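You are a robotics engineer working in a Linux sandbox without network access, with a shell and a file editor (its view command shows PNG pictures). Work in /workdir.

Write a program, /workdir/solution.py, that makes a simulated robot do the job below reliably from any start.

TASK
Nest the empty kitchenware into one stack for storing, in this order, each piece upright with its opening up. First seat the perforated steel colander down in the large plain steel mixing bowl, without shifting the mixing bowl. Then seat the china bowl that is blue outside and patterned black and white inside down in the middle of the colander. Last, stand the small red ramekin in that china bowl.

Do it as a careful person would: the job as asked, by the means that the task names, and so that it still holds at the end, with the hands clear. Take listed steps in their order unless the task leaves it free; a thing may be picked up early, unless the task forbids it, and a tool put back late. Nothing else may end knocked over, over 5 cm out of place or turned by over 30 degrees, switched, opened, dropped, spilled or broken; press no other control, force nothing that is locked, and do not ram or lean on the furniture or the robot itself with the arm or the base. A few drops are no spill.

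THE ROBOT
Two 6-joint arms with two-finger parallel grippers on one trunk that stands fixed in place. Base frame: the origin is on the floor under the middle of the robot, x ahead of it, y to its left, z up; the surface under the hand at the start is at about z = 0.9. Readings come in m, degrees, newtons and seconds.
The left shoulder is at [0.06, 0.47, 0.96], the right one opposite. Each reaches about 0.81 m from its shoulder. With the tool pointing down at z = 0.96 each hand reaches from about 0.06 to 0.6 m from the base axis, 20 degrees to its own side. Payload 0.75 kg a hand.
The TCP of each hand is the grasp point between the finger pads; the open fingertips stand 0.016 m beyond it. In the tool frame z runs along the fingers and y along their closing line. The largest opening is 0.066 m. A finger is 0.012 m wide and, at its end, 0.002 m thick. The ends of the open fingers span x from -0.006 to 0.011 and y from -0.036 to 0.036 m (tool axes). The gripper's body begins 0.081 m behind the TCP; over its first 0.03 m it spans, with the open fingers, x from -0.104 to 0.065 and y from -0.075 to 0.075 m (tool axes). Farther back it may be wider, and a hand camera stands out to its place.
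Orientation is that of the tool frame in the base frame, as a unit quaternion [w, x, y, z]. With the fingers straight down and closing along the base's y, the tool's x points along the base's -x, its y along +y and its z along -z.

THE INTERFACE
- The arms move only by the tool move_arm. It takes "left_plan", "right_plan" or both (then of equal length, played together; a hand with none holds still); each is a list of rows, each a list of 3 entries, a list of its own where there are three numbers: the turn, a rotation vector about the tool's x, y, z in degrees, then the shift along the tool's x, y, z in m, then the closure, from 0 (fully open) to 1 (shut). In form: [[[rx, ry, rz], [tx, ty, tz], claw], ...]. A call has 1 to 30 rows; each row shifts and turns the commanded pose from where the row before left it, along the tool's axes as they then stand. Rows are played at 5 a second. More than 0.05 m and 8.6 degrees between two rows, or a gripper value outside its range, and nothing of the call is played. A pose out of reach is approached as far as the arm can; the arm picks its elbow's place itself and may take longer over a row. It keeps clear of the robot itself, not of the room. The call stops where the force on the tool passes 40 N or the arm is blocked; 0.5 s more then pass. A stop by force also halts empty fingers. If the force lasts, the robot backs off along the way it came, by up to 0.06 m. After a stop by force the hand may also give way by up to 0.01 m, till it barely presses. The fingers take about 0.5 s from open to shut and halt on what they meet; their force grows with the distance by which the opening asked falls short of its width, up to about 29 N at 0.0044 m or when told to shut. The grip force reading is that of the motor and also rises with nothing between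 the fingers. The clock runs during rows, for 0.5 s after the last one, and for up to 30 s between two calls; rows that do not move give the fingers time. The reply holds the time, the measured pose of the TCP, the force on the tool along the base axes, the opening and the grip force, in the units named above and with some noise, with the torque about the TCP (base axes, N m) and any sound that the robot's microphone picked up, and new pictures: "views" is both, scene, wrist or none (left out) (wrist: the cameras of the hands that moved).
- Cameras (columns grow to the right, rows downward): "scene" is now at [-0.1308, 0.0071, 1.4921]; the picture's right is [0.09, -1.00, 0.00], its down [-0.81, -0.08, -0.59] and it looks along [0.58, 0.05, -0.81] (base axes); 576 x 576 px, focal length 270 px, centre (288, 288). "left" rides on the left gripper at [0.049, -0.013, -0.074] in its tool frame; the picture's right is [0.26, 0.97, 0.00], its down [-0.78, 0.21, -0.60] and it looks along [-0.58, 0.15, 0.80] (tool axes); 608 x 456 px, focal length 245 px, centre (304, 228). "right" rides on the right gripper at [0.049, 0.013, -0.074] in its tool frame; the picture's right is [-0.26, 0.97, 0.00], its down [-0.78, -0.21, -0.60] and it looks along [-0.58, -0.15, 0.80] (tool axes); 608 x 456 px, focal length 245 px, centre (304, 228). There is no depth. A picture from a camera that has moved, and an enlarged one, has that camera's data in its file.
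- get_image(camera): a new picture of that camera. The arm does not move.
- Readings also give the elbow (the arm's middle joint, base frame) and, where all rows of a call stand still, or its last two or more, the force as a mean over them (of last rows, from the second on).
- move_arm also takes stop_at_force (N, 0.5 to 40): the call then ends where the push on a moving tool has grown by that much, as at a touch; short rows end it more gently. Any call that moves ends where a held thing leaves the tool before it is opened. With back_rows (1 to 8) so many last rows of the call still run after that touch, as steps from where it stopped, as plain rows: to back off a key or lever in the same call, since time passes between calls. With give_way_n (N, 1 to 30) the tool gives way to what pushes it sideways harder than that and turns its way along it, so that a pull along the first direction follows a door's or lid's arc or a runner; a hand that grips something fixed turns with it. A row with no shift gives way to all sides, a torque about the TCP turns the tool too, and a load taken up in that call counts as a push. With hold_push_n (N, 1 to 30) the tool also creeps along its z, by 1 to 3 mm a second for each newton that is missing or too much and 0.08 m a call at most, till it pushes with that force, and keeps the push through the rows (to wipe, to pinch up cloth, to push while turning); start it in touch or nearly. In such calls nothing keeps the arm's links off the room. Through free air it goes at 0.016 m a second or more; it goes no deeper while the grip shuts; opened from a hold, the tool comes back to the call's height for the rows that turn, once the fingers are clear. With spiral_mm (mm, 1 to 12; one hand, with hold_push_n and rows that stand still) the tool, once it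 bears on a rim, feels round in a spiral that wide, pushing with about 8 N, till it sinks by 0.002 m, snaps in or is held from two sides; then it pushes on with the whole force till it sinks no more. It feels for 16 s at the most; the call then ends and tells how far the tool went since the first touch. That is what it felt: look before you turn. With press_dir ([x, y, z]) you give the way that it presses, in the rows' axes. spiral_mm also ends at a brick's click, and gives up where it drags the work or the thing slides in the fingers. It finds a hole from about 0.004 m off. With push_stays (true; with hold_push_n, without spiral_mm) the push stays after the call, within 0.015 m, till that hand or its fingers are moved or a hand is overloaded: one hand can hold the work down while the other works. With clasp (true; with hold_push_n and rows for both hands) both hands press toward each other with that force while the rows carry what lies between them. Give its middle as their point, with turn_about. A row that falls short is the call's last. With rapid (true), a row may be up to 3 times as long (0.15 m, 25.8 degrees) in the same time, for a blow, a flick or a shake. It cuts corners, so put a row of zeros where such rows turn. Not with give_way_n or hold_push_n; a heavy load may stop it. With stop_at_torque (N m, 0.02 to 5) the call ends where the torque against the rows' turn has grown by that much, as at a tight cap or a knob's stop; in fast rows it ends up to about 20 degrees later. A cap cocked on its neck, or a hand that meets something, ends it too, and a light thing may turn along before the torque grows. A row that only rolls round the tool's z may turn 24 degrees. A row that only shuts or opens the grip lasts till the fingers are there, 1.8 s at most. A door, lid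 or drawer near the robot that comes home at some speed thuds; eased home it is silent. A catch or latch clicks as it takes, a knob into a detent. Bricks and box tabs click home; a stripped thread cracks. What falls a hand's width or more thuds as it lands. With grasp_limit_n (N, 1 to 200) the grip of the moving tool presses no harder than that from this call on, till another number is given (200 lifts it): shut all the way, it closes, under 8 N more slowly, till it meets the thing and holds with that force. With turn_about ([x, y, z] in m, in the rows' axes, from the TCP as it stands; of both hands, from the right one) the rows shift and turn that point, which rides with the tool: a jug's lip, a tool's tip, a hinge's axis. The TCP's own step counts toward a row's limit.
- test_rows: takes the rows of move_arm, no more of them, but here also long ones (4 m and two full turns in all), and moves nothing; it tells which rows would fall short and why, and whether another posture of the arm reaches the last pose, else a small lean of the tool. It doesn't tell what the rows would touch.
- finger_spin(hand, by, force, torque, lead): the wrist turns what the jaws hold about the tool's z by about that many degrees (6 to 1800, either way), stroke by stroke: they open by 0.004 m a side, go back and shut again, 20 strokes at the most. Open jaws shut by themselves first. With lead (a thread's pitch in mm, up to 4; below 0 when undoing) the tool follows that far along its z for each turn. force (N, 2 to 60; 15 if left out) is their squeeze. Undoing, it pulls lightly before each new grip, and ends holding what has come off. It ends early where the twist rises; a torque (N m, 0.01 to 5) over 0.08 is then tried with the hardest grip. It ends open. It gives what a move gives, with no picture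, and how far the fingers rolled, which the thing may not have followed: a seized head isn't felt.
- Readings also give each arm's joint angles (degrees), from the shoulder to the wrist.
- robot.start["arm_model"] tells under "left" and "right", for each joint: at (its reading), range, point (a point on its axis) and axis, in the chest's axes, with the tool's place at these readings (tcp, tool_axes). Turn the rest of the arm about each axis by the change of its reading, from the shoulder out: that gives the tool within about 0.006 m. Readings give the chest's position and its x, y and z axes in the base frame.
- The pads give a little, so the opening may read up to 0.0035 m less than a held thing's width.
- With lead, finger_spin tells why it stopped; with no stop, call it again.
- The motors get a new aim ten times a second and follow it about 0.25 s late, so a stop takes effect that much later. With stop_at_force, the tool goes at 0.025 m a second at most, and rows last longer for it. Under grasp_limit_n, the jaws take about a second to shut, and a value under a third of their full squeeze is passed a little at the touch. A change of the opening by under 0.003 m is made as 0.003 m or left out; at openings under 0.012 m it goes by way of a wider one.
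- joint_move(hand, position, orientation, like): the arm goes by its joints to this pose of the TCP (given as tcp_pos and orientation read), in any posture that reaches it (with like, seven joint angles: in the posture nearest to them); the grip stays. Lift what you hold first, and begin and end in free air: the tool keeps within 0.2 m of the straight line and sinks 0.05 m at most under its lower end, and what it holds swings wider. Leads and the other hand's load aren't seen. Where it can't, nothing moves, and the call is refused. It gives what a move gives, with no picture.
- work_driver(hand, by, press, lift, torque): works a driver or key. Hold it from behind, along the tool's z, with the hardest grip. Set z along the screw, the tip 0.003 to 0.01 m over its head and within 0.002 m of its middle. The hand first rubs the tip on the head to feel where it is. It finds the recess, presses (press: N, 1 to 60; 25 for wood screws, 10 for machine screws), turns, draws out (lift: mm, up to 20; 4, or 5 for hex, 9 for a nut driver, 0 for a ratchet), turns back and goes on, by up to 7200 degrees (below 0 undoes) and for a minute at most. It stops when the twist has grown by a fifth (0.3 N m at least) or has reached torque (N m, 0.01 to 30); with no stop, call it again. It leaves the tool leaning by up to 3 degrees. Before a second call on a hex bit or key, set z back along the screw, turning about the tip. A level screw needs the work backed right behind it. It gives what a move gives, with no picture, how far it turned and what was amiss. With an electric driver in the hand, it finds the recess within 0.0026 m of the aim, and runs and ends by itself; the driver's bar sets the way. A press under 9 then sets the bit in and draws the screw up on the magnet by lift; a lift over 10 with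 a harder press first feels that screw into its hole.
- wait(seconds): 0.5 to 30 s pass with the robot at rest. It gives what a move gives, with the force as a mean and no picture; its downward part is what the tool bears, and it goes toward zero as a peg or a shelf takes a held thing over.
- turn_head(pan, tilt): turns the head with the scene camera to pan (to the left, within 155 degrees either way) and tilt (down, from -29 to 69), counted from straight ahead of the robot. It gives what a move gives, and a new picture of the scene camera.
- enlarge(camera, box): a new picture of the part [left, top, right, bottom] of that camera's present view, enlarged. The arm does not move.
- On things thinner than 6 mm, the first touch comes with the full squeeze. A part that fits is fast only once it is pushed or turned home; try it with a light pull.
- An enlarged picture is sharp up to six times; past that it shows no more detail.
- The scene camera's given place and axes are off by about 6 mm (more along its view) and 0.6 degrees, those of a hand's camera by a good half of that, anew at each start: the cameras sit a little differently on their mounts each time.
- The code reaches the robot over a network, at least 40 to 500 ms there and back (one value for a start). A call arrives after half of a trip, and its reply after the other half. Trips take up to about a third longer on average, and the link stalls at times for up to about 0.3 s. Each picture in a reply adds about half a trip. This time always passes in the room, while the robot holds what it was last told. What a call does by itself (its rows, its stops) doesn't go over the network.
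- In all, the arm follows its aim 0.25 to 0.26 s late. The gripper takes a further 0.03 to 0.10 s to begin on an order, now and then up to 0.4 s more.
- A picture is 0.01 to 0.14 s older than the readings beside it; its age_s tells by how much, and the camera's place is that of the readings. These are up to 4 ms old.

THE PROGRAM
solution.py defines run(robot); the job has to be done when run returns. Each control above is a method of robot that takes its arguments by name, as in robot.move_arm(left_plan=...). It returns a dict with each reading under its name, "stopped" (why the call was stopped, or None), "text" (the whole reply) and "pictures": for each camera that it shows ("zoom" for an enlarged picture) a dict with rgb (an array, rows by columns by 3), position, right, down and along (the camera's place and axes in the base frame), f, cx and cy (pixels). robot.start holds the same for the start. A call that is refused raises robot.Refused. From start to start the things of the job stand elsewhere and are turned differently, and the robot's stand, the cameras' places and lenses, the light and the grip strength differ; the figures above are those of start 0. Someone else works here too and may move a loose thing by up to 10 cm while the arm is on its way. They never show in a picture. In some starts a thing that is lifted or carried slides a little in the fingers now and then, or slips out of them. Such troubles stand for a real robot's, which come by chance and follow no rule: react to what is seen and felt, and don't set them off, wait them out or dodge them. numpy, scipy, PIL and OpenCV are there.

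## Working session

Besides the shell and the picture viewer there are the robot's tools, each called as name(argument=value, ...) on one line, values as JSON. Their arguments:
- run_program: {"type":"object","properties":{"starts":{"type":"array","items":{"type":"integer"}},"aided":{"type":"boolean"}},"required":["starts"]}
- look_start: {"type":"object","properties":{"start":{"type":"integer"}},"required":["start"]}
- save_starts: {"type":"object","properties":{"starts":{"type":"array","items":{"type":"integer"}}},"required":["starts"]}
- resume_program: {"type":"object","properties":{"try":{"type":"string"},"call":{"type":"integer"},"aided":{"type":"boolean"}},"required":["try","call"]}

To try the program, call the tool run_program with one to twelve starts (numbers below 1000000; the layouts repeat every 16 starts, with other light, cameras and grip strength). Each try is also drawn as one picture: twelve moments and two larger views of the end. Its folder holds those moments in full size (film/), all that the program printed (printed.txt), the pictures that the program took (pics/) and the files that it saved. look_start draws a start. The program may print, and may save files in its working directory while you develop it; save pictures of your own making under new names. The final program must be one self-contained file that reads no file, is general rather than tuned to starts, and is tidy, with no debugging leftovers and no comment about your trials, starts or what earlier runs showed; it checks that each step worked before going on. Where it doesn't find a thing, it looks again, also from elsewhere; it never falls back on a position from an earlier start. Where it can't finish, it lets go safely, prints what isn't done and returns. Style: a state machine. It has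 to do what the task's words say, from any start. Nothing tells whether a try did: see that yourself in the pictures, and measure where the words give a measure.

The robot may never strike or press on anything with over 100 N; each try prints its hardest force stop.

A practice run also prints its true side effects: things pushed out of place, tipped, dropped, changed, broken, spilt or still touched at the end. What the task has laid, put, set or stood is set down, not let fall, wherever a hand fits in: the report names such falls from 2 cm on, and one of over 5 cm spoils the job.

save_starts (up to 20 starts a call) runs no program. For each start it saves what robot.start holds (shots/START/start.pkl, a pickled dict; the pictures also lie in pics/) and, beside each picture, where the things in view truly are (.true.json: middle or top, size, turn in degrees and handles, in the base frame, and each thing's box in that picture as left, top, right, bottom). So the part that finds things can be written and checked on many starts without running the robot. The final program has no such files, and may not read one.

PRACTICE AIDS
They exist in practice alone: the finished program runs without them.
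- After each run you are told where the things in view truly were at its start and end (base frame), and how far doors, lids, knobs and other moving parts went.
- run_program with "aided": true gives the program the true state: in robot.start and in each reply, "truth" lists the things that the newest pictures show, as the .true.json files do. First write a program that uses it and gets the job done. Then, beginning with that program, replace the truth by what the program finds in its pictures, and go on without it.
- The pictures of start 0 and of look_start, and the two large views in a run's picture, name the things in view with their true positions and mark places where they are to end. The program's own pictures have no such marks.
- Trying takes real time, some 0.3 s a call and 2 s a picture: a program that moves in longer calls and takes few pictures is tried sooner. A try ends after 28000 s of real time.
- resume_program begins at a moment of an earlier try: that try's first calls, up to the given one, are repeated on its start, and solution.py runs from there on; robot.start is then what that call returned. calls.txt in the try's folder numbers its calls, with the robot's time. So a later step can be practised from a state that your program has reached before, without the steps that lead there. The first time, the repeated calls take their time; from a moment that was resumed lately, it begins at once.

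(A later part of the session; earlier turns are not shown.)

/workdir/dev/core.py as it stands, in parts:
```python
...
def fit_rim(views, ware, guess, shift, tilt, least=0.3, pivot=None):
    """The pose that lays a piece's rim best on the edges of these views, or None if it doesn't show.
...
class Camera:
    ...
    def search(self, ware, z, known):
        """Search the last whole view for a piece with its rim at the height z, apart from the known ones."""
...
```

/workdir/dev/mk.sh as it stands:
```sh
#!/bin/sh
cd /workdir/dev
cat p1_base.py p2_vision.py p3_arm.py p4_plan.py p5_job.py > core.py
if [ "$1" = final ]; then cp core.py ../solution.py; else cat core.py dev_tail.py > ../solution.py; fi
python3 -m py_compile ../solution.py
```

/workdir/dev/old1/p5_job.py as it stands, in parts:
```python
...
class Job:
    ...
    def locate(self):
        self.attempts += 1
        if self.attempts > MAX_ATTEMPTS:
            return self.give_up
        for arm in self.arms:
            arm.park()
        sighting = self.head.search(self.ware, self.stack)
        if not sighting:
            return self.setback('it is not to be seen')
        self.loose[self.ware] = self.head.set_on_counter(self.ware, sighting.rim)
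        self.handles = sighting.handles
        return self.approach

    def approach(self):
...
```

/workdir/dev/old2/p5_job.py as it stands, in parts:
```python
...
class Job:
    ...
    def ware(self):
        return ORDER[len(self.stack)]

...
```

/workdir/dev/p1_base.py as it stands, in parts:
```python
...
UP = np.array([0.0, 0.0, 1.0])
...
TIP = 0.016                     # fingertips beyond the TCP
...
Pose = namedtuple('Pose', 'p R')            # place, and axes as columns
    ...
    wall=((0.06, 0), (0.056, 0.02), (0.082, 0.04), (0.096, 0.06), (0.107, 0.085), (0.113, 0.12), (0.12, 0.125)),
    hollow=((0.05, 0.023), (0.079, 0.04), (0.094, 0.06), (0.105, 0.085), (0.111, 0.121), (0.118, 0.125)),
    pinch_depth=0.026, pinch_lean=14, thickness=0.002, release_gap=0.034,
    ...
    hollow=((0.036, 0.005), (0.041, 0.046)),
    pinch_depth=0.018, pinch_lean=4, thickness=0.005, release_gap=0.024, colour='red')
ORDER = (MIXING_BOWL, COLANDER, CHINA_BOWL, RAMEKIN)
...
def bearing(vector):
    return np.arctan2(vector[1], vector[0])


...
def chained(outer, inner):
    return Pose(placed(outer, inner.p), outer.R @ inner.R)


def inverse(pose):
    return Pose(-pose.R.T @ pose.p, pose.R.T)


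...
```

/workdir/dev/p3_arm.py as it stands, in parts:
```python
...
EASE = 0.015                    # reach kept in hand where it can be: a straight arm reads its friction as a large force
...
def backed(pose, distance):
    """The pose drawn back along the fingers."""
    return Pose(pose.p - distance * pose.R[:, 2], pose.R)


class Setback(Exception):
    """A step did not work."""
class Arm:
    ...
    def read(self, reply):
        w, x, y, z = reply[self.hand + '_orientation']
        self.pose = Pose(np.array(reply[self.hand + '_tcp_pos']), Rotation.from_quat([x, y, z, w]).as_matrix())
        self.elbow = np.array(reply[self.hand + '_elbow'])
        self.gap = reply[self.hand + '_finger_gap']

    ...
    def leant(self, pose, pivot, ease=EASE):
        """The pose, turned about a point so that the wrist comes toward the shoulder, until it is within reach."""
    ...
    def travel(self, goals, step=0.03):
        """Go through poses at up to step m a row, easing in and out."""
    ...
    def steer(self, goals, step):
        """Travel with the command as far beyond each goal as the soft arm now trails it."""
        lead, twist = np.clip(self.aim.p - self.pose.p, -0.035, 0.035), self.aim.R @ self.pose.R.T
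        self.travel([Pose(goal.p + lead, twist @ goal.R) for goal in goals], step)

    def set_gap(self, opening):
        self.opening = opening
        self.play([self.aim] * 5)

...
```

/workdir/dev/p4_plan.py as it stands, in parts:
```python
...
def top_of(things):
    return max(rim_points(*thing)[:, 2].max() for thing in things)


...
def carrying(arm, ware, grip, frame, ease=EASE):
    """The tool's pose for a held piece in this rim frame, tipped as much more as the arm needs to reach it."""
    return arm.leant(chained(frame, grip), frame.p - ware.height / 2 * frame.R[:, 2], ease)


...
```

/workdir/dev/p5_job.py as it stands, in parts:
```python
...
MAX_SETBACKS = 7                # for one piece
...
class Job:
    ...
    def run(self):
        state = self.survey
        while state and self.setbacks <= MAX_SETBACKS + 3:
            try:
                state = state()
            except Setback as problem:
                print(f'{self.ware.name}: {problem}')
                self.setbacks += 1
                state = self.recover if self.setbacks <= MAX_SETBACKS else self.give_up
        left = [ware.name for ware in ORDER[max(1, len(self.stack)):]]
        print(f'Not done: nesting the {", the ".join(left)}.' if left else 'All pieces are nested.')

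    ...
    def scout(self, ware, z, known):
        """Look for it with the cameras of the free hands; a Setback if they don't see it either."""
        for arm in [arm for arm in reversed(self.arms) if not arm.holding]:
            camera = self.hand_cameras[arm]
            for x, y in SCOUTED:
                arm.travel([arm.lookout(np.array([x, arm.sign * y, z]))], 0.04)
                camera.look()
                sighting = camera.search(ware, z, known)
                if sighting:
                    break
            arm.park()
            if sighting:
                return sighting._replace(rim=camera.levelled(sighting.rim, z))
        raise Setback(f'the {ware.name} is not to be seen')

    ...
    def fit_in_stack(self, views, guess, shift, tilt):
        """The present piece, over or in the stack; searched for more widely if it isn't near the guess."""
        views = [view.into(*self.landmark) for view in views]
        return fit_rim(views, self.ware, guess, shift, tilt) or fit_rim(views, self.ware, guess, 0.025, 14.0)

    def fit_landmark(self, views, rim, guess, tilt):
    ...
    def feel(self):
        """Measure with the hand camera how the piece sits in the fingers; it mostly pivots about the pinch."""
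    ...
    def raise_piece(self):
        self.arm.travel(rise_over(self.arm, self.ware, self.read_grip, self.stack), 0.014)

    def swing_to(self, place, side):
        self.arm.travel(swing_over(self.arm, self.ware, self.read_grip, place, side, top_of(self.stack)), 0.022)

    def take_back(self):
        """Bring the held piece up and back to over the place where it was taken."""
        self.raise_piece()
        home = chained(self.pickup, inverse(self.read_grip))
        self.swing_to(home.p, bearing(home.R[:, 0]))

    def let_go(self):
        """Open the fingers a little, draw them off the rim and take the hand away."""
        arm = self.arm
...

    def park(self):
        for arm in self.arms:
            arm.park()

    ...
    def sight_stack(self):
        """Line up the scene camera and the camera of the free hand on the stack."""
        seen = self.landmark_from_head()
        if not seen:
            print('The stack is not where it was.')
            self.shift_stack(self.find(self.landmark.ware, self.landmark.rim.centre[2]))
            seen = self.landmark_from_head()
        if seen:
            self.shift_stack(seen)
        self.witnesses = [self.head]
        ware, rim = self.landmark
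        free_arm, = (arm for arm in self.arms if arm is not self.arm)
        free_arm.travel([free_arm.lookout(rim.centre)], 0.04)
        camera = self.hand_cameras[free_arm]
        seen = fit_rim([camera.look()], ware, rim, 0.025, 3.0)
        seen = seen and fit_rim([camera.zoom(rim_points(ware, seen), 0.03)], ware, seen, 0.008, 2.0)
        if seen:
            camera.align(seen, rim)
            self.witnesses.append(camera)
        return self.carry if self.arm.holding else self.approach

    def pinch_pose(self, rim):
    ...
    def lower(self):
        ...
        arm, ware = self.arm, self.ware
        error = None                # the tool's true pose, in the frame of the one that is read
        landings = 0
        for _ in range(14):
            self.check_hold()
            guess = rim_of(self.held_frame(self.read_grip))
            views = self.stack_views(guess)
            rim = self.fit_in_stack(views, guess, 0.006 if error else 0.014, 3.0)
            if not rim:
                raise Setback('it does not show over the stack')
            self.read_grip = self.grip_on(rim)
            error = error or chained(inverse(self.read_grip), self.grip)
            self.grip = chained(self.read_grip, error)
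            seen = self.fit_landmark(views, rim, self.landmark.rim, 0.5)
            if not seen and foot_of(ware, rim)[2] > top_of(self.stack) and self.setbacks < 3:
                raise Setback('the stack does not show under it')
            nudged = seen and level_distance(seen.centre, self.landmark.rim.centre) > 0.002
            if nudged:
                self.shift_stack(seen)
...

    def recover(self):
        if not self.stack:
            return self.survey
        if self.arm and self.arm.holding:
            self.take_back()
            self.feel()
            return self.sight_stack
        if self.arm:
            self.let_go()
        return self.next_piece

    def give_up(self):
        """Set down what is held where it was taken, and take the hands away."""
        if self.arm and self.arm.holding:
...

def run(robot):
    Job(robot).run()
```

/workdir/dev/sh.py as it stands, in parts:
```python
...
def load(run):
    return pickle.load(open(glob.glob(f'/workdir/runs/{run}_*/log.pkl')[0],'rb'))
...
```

```bash
cd /workdir/dev; awk '/== carry china/{f=1} /== locate ramekin/{exit} f' ../runs/008_start16/dev.txt | cut -c1-170; python3 rel.py ram 7
```

```text
== carry china bowl t=95.6
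      plan_seating side 0 tip 10 foot [0.  0.  9.7] now [ -10.6 -314.   126.6] grip [r 92 d 25 [22.  9.]] read [r 92 d 29 [22.  9.]]
   #61 r t=100.2 p=[ 353.   -26.2 1132.7] lag=[ -1.4  -2.1 -10.4] F=27 gap=7.8 over=-18 
   #62 fit chi r s=0.84 move=[ 4.4  0.9 -9.8] axis=[-0.3 -3.8] err=[ 4.7 -6.2 -6.3] true=[ 402.   55. 1116.] tilt 4
== lower china bowl t=100.2
   #63 fit chi sl s=0.66 move=[4.7 8.5 2.3] axis=[-3.4 -2.5] err=[11.4  1.2 -1.3] true=[ 402.   55. 1117.] tilt 4
   #63 fit col sl s=0.80 move=[ 0.2 -0.  -0.2] axis=[ 3.3 -1.6] err=[10.6  1.7  0.7] true=[398.  51. 974.] tilt 3
      plan_seating side 0 tip 10 foot [0.  0.  9.7] now [  9.7   3.9 133.1] grip [r 91 d 24 [21.  8.]] read [r 101 d 28 [21. 11.]]
   #65 r t=104.6 p=[ 355.4  -20.7 1073.6] lag=[ -1.7  -0.6 -10.7] F=33 gap=7.8 over=-14 
   #66 fit chi sl s=0.81 move=[-0.4 -0.1  1.4] axis=[2.6 4.9] err=[11.4  0.7 -0.7] true=[ 398.   60. 1042.] tilt 5
   #66 fit col sl s=0.81 move=[ 0.2  0.2 -0.1] axis=[ 3.1 -1.8] err=[10.7  2.2  0.8] true=[398.  51. 974.] tilt 3
      plan_seating side 0 tip 10 foot [0.  0.  9.7] now [ 1.7  3.6 58.8] grip [r 90 d 25 [21.  9.]] read [r 100 d 29 [21. 12.]]
   #68 r t=108.1 p=[ 357.1  -19.7 1047.3] lag=[ -1.9  -0.5 -10.6] F=32 gap=7.8 over=-12 
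   #69 fit chi sl s=0.70 move=[-5.3  3.6  6.9] axis=[4.3 5.3] err=[6.3 7.4 5.4] true=[ 398.   58. 1009.] tilt 10
   #69 fit col sl s=0.75 move=[ 1.1 -0.9 -1.7] axis=[ 3.3 -1.2] err=[11.4  0.4 -0.8] true=[398.  51. 974.] tilt 3
      plan_seating side 0 tip 10 foot [0.  0.  9.7] now [-4.5  8.  32. ] grip [r 90 d 28 [19.  7.]] read [r 100 d 31 [18. 10.]]
   #71 r t=112.0 p=[ 358.7  -21.6 1034.6] lag=[ -0.2  -1.9 -10.1] F=33 gap=7.8 over=-10 
   #72 fit chi sl s=0.92 move=[ 4.3 -3.8 -5.7] axis=[ 6.6 10.6] err=[11.1  0.4 -0.2] true=[404.  52. 991.] tilt 13
   #72 fit col sl s=0.73 move=[ 0.3  0.1 -0.5] axis=[ 3.4 -1.8] err=[10.5  2.1  0.5] true=[398.  51. 974.] tilt 3
      plan_seating side 0 tip 10 foot [0.  0.  9.7] now [ 4.9 -8.5  9. ] grip [r 90 d 26 [21.  8.]] read [r 100 d 30 [20. 11.]]
   #74 r t=115.7 p=[ 359.6  -18.9 1020.3] lag=[  2.1  -1.  -13.6] F=29 gap=7.6 over=-22 
   #75 fit chi sl s=0.97 move=[ 1.4 -1.6  0.3] axis=[6.1 8.4] err=[11.   0.7 -0. ] true=[403.  57. 980.] tilt 10
   #75 fit col sl s=0.73 move=[3.4 6.6 0.3] axis=[ 2.8 -1.6] err=[9.3 1.4 1.2] true=[403.  58. 974.] tilt 3
      plan_seating side -0 tip 10 foot [0.  0.  9.7] now [ 0.6 -8.3 -2.1] grip [r 90 d 26 [21.  8.]] read [r 100 d 30 [20. 11.]]
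== release china bowl t=115.7
   #77 r t=119.2 p=[ 358.4  -17.9 1021. ] lag=[  0.9  -0.  -12.9] F=3 gap=13.2 over=-22 
   #78 r t=121.7 p=[ 357.2  -22.7 1069. ] lag=[-1.7  0.4 -4.6] F=32 gap=13.5 over=-5 
   #79 r t=123.7 p=[ 362.8  -32.  1125.7] lag=[  2.2   5.5 -18.8] F=22 gap=13.5 over=-15 
   #80 r t=127.2 p=[ 304.8 -469.4 1157.6] lag=[ 4.8  0.5 -2.2] F=15 gap=13.5 over=-123 
== inspect china bowl t=127.2
   #81 fit chi sl s=0.96 move=[ 4.6 -7.  -1.2] axis=[ 2.5 -0.9] err=[10.3  1.2  0.9] true=[402.  53. 971.] tilt 3
   #81 fit col sl s=0.78 move=[ 0.5  0.1 -0.2] axis=[ 2.6 -1.2] err=[9.9 1.1 0.7] true=[403.  58. 974.] tilt 3
   #83 l t=131.6 p=[ 297.8  469.1 1163.7] lag=[-2.2 -1.   3.9] F=8 gap=34.6 over=-123 
07_start1 ram t 2 | h -0, -0 p -1, -2 t 2 m  0 t0 | h  0, 32 p -1, -2 t 2 m  0 t0 | h  8,145 p -1, -2 t 2 m  0 t0
07_start3 ram t 1 | h -2,  2 p -2, -5 t 2 m  0 t0 | h -2, 39 p -2, -5 t 2 m  0 t0 | h -4,133 p -2, -5 t 2 m  0 t0
07_start4 ram t 1 | h -1,  3 p -0, -4 t 0 m  0 t0 | h -1, 18 p -0, -4 t 0 m  0 t0 | h  3,124 p -0, -4 t 0 m  0 t0
07_start5 ram t 1 | h -1, -1 p  1, -4 t 1 m  0 t0 | h  1, 37 p  1, -4 t 1 m  0 t0 | h  3,138 p  1, -4 t 1 m  0 t0
07_start6 ram t 3 | h -1,  1 p -2, -7 t 1 m  0 t0 | h -1, 33 p -2, -7 t 1 m  0 t0 | h  1,144 p -2, -7 t 1 m  0 t0
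07_start8 ram t 1 | h -0,  0 p -3, -2 t 1 m  0 t0 | h  0, 32 p -3, -2 t 1 m  0 t0 | h  2,146 p -3, -2 t 1 m  0 t0
07_start9 ram t 1 | h  0,  0 p  0,  0 t 1 m  0 t0 | h  1, 19 p  0,  0 t 1 m  0 t0 | h  7,115 p  0,  0 t 1 m  0 t0
7_start10 ram t 2 | h  0, -1 p -0, -4 t 2 m  0 t0 | h -0, 31 p -0, -4 t 2 m  0 t0 | h  3,150 p -0, -4 t 2 m  0 t0
7_start11 ram t10 | h  1, -4 p  2, -6 t 1 m  0 t0 | h -1, 31 p  2, -6 t 1 m  0 t0 | h -6,129 p  2, -6 t 1 m  0 t0
7_start12 ram t 1 | h -0,  1 p -5,-50 t 1 m  0 t0 | h -2, 19 p -5,-50 t 1 m  0 t0 | h  4, 86 p -5,-50 t 1 m  0 t0
7_start13 ram t 1 | h  0, -1 p  0,  0 t 2 m  0 t0 | h  2, 38 p  0,  0 t 2 m  0 t0 | h  4,127 p  0,  0 t 2 m  0 t0
```

```bash
cd /workdir/dev; cat > shifts.py <<'E'
"""true moves of the mixing bowl (mm), by state"""
import sys, glob, pickle, re, numpy as np
M='steel mixing bowl'
for a in sys.argv[1:]:
  for d in sorted(glob.glob(f'/workdir/runs/{int(a):03d}_start*'),key=lambda s:int(s.split('start')[1])):
    L=pickle.load(open(d+'/log.pkl','rb'))['log']; st={}; cur=''; last=''
    for l in open(d+'/dev.txt'):
        if l.startswith('=='): cur=l.split()[1][:3]+'-'+l.split()[2][:3]
        m=re.match(r'   #(\d+) [lr] t=',l)
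        if m: st[int(m.group(1))]=cur
    p=None; p0=None; out=[]
    for x in L:
        last=st.get(x['n'],last)
        t=[t for t in x.get('truth') or [] if t['name']==M]
        if t and x['cams']:
            c=np.array(t[0]['centre'][:2])*1000
            if p0 is None: p0=c
            if p is not None and np.linalg.norm(c-p)>1.5: out.append(f"{last}#{x['n']} {(c-p).round().astype(int)}")
            p=c
    print(d.split('/')[-1][4:],f'{np.linalg.norm(p-p0):.0f}:',' '.join(out))
E
python3 shifts.py 7 8
```

```text
start1 2: low-col#35 [ 1 -3] rel-col#41 [-2  1]
start3 8: rel-col#39 [-2  3] low-chi#73 [3 3]
start4 1: 
start5 6: rel-col#44 [-3  5]
start6 1: 
start8 1: 
start9 0: 
start10 5: low-chi#94 [1 5]
start11 0: 
start12 2: 
start13 1: 
start15 50: rel-col#36 [-27  42]
start16 9: rel-col#44 [-1  2] low-chi#75 [4 6]
start18 3: low-chi#66 [2 2]
start20 1: 
start22 3: low-chi#83 [2 1]
start23 2: 
start28 2: rel-col#38 [-2  2]
start30 3: 
start31 0: low-chi#67 [0 3] rel-chi#73 [ 0 -2]
```

```bash
cd /workdir/dev; cat > t20.py <<'E'
import sys, glob, pickle, re, numpy as np
np.set_printoptions(precision=0,suppress=True)
M='steel mixing bowl'
for a in sys.argv[2:]:
  for d in sorted(glob.glob(f'/workdir/runs/{int(a):03d}_start*'),key=lambda s:int(s.split('start')[1])):
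    L=pickle.load(open(d+'/log.pkl','rb'))['log']; cur=''; out=[]; m0=None
    for l in open(d+'/dev.txt'):
        if l.startswith('=='): cur=l.split()[1][:3]+'-'+l.split()[2][:3]
        if cur!='low-'+sys.argv[1]: continue
        m=re.match(r'   #(\d+) ([lr]) t=',l)
        if m: n=int(m.group(1)); h={'l':'left','r':'right'}[m.group(2)]
        m=re.match(r'   #(\d+) fit',l)
        if m: k=int(m.group(1))
        m=re.search(r'tip (-?\d+) foot \[(.*?)\] now \[(.*?)\]',l)
        if m:
            T={t['name']:t for t in L[k]['truth']}; c=np.array(T[M]['centre'])
            if m0 is None: m0=c; out.append(None); continue
            u=np.array(L[n][h+'_tcp_pos'])-c; u[2]=0; u/=np.linalg.norm(u)
            goal,now=(np.array(m.group(i).split(),float) for i in(2,3))
            t=T[{'chi':'serving bowl','col':'colander'}[sys.argv[1]]]
            out.append(f"t{m.group(1)}>{t['tilt']:2d} r{(goal+now)@u:3.0f} z{(goal+now)[2]:3.0f} m{(c-m0)@u*1e3:3.0f}")
    print(f"{d.split('/')[-1][4:]:8}",' | '.join(o for o in out[-4:] if o))
E
python3 t20.py chi 7 8
```

```text
start1   t5> 4 r  1 z 15 m  0 | t5> 4 r  0 z 13 m  0 | t5> 4 r -0 z 12 m  0 | t5> 3 r -0 z 12 m  0
start3   t10>10 r  5 z 36 m  0 | t10>10 r  0 z 23 m  0 | t9> 9 r  2 z 18 m -1 | t9> 7 r  2 z 13 m -5
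start4   t6> 6 r -3 z 62 m  0 | t6> 8 r  5 z 15 m  0
start5   t8> 8 r -1 z 62 m  0 | t8> 9 r  2 z 24 m  0 | t8> 8 r  4 z 13 m  0
start6   t10>10 r -1 z 59 m  0 | t10>10 r -1 z 28 m  0 | t10>10 r  3 z 14 m -1
start8   t8> 8 r  0 z 11 m  0 | t8> 8 r  0 z 10 m  0 | t8> 7 r  0 z 10 m  0 | t8> 7 r  0 z 11 m  0
start9   t9> 8 r -1 z 62 m  0 | t9> 9 r -0 z 26 m  0 | t8> 7 r  0 z 14 m  0
start10  t9> 8 r -4 z 74 m  0 | t9> 9 r -8 z 39 m  0 | t9>12 r  6 z 19 m  0 | t9>10 r  6 z  7 m -5
start11  t8> 6 r -5 z 65 m  0 | t8> 8 r -1 z 37 m  0 | t8> 8 r  0 z 19 m  0 | t8> 6 r -1 z  9 m  0
start12  t8> 5 r -6 z 66 m  0 | t8> 8 r -2 z 37 m  0 | t8> 9 r  2 z 14 m  0 | t8> 8 r  0 z  9 m -1
start13  t8> 7 r -2 z 66 m  0 | t8> 9 r  2 z 20 m  0 | t7> 7 r  3 z  8 m -1
start15  
start16  t10> 5 r -4 z 68 m  0 | t10>10 r -5 z 42 m  0 | t10>13 r  5 z 19 m  0 | t10>10 r  7 z  8 m -7
start18  t12>10 r -5 z 65 m  0 | t12>11 r -5 z 45 m  0 | t12>14 r  2 z 23 m  0 | t12>12 r -1 z 16 m -3
start20  t6> 5 r -2 z 66 m  0 | t6> 6 r  0 z 32 m  0 | t6> 6 r  3 z 15 m  0
start22  t10>12 r  1 z 61 m  0 | t10>11 r  0 z 20 m -1 | t10> 9 r  1 z 14 m -3
start23  t12>12 r -1 z 34 m  0 | t12>12 r  0 z 20 m  0 | t12>12 r -0 z 16 m -1 | t12>12 r  4 z 13 m -2
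start28  t9> 1 r -6 z 69 m  0 | t10> 7 r  0 z 33 m  0 | t10>10 r -1 z 18 m  0 | t9>10 r  2 z 12 m -1
start30  t12>12 r -4 z 17 m -1 | t12>12 r -1 z 15 m -1 | t12>12 r -1 z 15 m -1 | t12>12 r -0 z 15 m -2
start31  t10> 9 r -1 z 81 m  0 | t10>11 r  3 z 27 m  0 | t10> 9 r  5 z 12 m -3
```

```bash
cd /workdir/dev; mkdir -p old3; cp p*.py old3/; python3 - <<'E'
s=open('p1_base.py').read()
s=s.replace("hollow=((0.05, 0.023), (0.079, 0.04), (0.094, 0.06), (0.105, 0.085), (0.111, 0.121), (0.118, 0.125)),",
            "hollow=((0.05, 0.023), (0.077, 0.04), (0.091, 0.06), (0.102, 0.085), (0.111, 0.121), (0.118, 0.125)),")
s=s.replace("thickness=0.005, release_gap=0.024","thickness=0.005, release_gap=0.018")
open('p1_base.py','w').write(s)

s=open('p5_job.py').read()
s=s.replace("""        return fit_rim(views, self.ware, guess, shift, tilt) or fit_rim(views, self.ware, guess, 0.025, 14.0)
""","""        return (fit_rim(views, self.ware, guess, shift, tilt, least=0.15)
                or fit_rim(views, self.ware, guess, 0.025, 14.0))
""")
old=s[s.index("    def take_back(self):"):s.index("    def park(self):\n        for arm in self.arms")]
new='''    def put_back(self):
        """Set the held piece down where it was taken."""
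        home = chained(self.pickup, inverse(self.pinch.grip))
        self.raise_piece()
        self.swing_to(home.p, bearing(home.R[:, 0]))
        self.feel()
        with suppress(Setback):
            for height, step in ((0.025, 0.014), (0.0, 0.004)):
                frame = Pose(home.p + height * UP, home.R)
                self.arm.steer([carrying(self.arm, self.ware, self.grip, frame, 0)], step)

    def let_go(self):
        """Open the fingers a little, draw them off the rim and take the hand away."""
        arm = self.arm
        if arm.opening == 0:
            arm.set_gap(self.ware.release_gap)
        rise = top_of(self.stack) + 0.1 - arm.pose.p[2]
        if rise > 0:
            steps = ((0.014, 0.006, 0), (0.04, 0.006, 0), (0.04, max(0.02, rise - 0.04), EASE))
            poses = []
            for back, up, ease in steps:
                pose = Pose(backed(arm.pose, back).p + up * UP, arm.pose.R)
                poses.append(arm.leant(pose, backed(pose, -TIP).p, ease))
            arm.steer(poses[:2], 0.008)
            arm.travel(poses[2:], 0.02)
        arm.park()

'''
s=s.replace(old,new)
s=s.replace("        return self.carry if self.arm.holding else self.approach\n","        return self.approach\n")
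s=s.replace("""        self.raise_piece()
        self.feel()
        return self.carry
""","""        self.raise_piece()
        self.feel()
        if backed(self.grip, -TIP).p[2] > -0.4 * self.ware.pinch_depth:
            raise Setback('it has slid in the fingers')
        return self.carry
""")
s=s.replace("""            if not rim:
                raise Setback('it does not show over the stack')
            self.read_grip""","""            if error and not (rim and np.linalg.norm(rim.centre - guess.centre) < 0.012 + 0.2 * ware.radius):
                rim = guess         # the hand hides it, so the arm's readings must do
            if not rim:
                raise Setback('it does not show over the stack')
            self.read_grip""")
old=s[s.index("    def recover(self):"):s.index("def run(robot):")]
new='''    def recover(self):
        """Empty the hand and take it away; then begin anew with the piece, or give up."""
        if self.arm:
            if self.arm.holding:
                self.put_back()
            self.let_go()
        if self.setbacks > MAX_SETBACKS:
            self.park()
            return None
        return self.next_piece if self.stack else self.survey


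'''
s=s.replace(old,new)
s=s.replace("                state = self.recover if self.setbacks <= MAX_SETBACKS else self.give_up\n","                state = self.recover\n")
s=s.replace('''        """Look for it with the cameras of the free hands; a Setback if they don't see it either."""
        for arm in [arm for arm in reversed(self.arms) if not arm.holding]:''','''        """Look for it with the hand cameras; a Setback if they don't see it either."""
        for arm in reversed(self.arms):''')
open('p5_job.py','w').write(s)
E
./mk.sh; python3 t8.py
```

```text
1629
 0 l off   0 lean 14 skew  -0 side   0 tip  5 dr  0 dz  9 top  0/ 0 | r off   0 lean 16 skew  -0 side   0 tip  8 dr  0 dz  7 top  0/ 8 | r off -10 lean  4 skew  18 side -40 tip -2 dr  0 dz  1 top  1/19 3.3
 1 l off   0 lean 14 skew  -0 side   0 tip  5 dr  0 dz  9 top  0/11 | r off -25 lean 16 skew  -0 side   0 tip  8 dr  0 dz  7 top  0/ 0 | r off   0 lean  4 skew  -0 side   0 tip  0 dr  0 dz  0 top  1/ 0 3.3
 2 l off   0 lean 14 skew  -0 side   0 tip  5 dr  0 dz  9 top  0/ 3 | r off   0 lean 15 skew  18 side -30 tip  9 dr  0 dz 13 top  0/10 | r off -25 lean 29 skew  18 side -40 tip -6 dr  0 dz 11 top 18/26 3.3
 3 l off   0 lean 14 skew  -0 side   0 tip  5 dr  0 dz  9 top  0/15 | r off -15 lean 16 skew  -0 side   0 tip  8 dr  0 dz  7 top  0/ 0 | r off   0 lean  4 skew  -0 side   0 tip  0 dr  0 dz  0 top  1/ 0 3.3
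 4 l off -15 lean 14 skew  -0 side   0 tip  5 dr  0 dz  9 top  0/ 0 | r off   0 lean 16 skew  -0 side   0 tip  8 dr  0 dz  7 top  0/ 7 | r off -40 lean  4 skew  18 side -40 tip -2 dr  0 dz  1 top  1/18 3.5
 5 l off   0 lean 14 skew  -0 side   0 tip  5 dr  0 dz  9 top  0/ 4 | r off   0 lean 16 skew  -0 side   0 tip  8 dr  0 dz  7 top  0/ 0 | r off   0 lean  4 skew  -0 side   0 tip  0 dr  0 dz  0 top  1/18 3.4
 6 l off   0 lean 12 skew -27 side  30 tip  5 dr  0 dz  9 top  0/12 | r off   0 lean 16 skew  -0 side   0 tip  8 dr  0 dz  7 top  0/ 0 | r off -10 lean 13 skew   9 side   0 tip  0 dr  0 dz  0 top  1/ 0 3.3
 7 l off   0 lean 12 skew -27 side  30 tip  5 dr  0 dz  9 top  0/15 | r off   0 lean 16 skew  -0 side   0 tip  8 dr  0 dz  7 top  0/ 0 | r off   0 lean 10 skew  -0 side   0 tip  0 dr  0 dz  0 top 25/ 0 3.3
 8 l off   0 lean 14 skew  -0 side   0 tip  5 dr  0 dz  9 top  0/11 | r off   0 lean 16 skew  -0 side   0 tip  8 dr  0 dz  7 top  0/ 0 | r off -15 lean 10 skew   9 side   0 tip  0 dr  0 dz  0 top  1/ 9 3.3
 9 l off   0 lean 14 skew  -0 side   0 tip  5 dr  0 dz  9 top  0/ 4 | r off -20 lean 16 skew  -0 side   0 tip  8 dr  0 dz  7 top  0/ 0 | r off   0 lean 19 skew  -0 side   0 tip  0 dr  0 dz  0 top  9/18 3.3
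10 l off   0 lean 14 skew  -0 side   0 tip  5 dr  0 dz  9 top  0/13 | r off -25 lean 16 skew  -0 side   0 tip  8 dr  0 dz  7 top  0/ 0 | r off -15 lean 13 skew   9 side   0 tip  0 dr  0 dz  0 top  1/ 0 3.4
11 l off   0 lean 14 skew  -0 side   0 tip  5 dr  0 dz  9 top  0/ 4 | r off   0 lean 16 skew  -0 side   0 tip  8 dr  0 dz  7 top  0/ 0 | r off -15 lean  4 skew   9 side -10 tip  0 dr  0 dz  0 top  1/16 3.4
12 l off   0 lean 14 skew  -0 side   0 tip  5 dr  0 dz  9 top  0/ 9 | r off   0 lean 16 skew  -0 side   0 tip  8 dr  0 dz  7 top  0/ 6 | r off -25 lean 15 skew  18 side -40 tip -2 dr  0 dz  1 top  4/17 3.4
13 l off   0 lean 14 skew  -0 side   0 tip  5 dr  0 dz  9 top  0/ 4 | r off   0 lean 16 skew  -0 side   0 tip  8 dr  0 dz  7 top  0/ 0 | r off   0 lean  4 skew  -0 side   0 tip  0 dr  0 dz  0 top  1/18 3.3
14 l off   0 lean 14 skew  -0 side   0 tip  5 dr  0 dz  9 top  0/14 | r off   0 lean 16 skew   9 side -20 tip  8 dr  0 dz  7 top  0/11 | r off -40 lean  7 skew  18 side -40 tip -4 dr -2 dz  4 top  1/24 3.3
15 l off   0 lean 14 skew  -0 side   0 tip  5 dr  0 dz  9 top  0/11 | r off -30 lean 16 skew  -0 side   0 tip  8 dr  0 dz  7 top  0/ 0 | r off   0 lean  4 skew  -0 side   0 tip  0 dr  0 dz  0 top  0/ 9 3.4
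```

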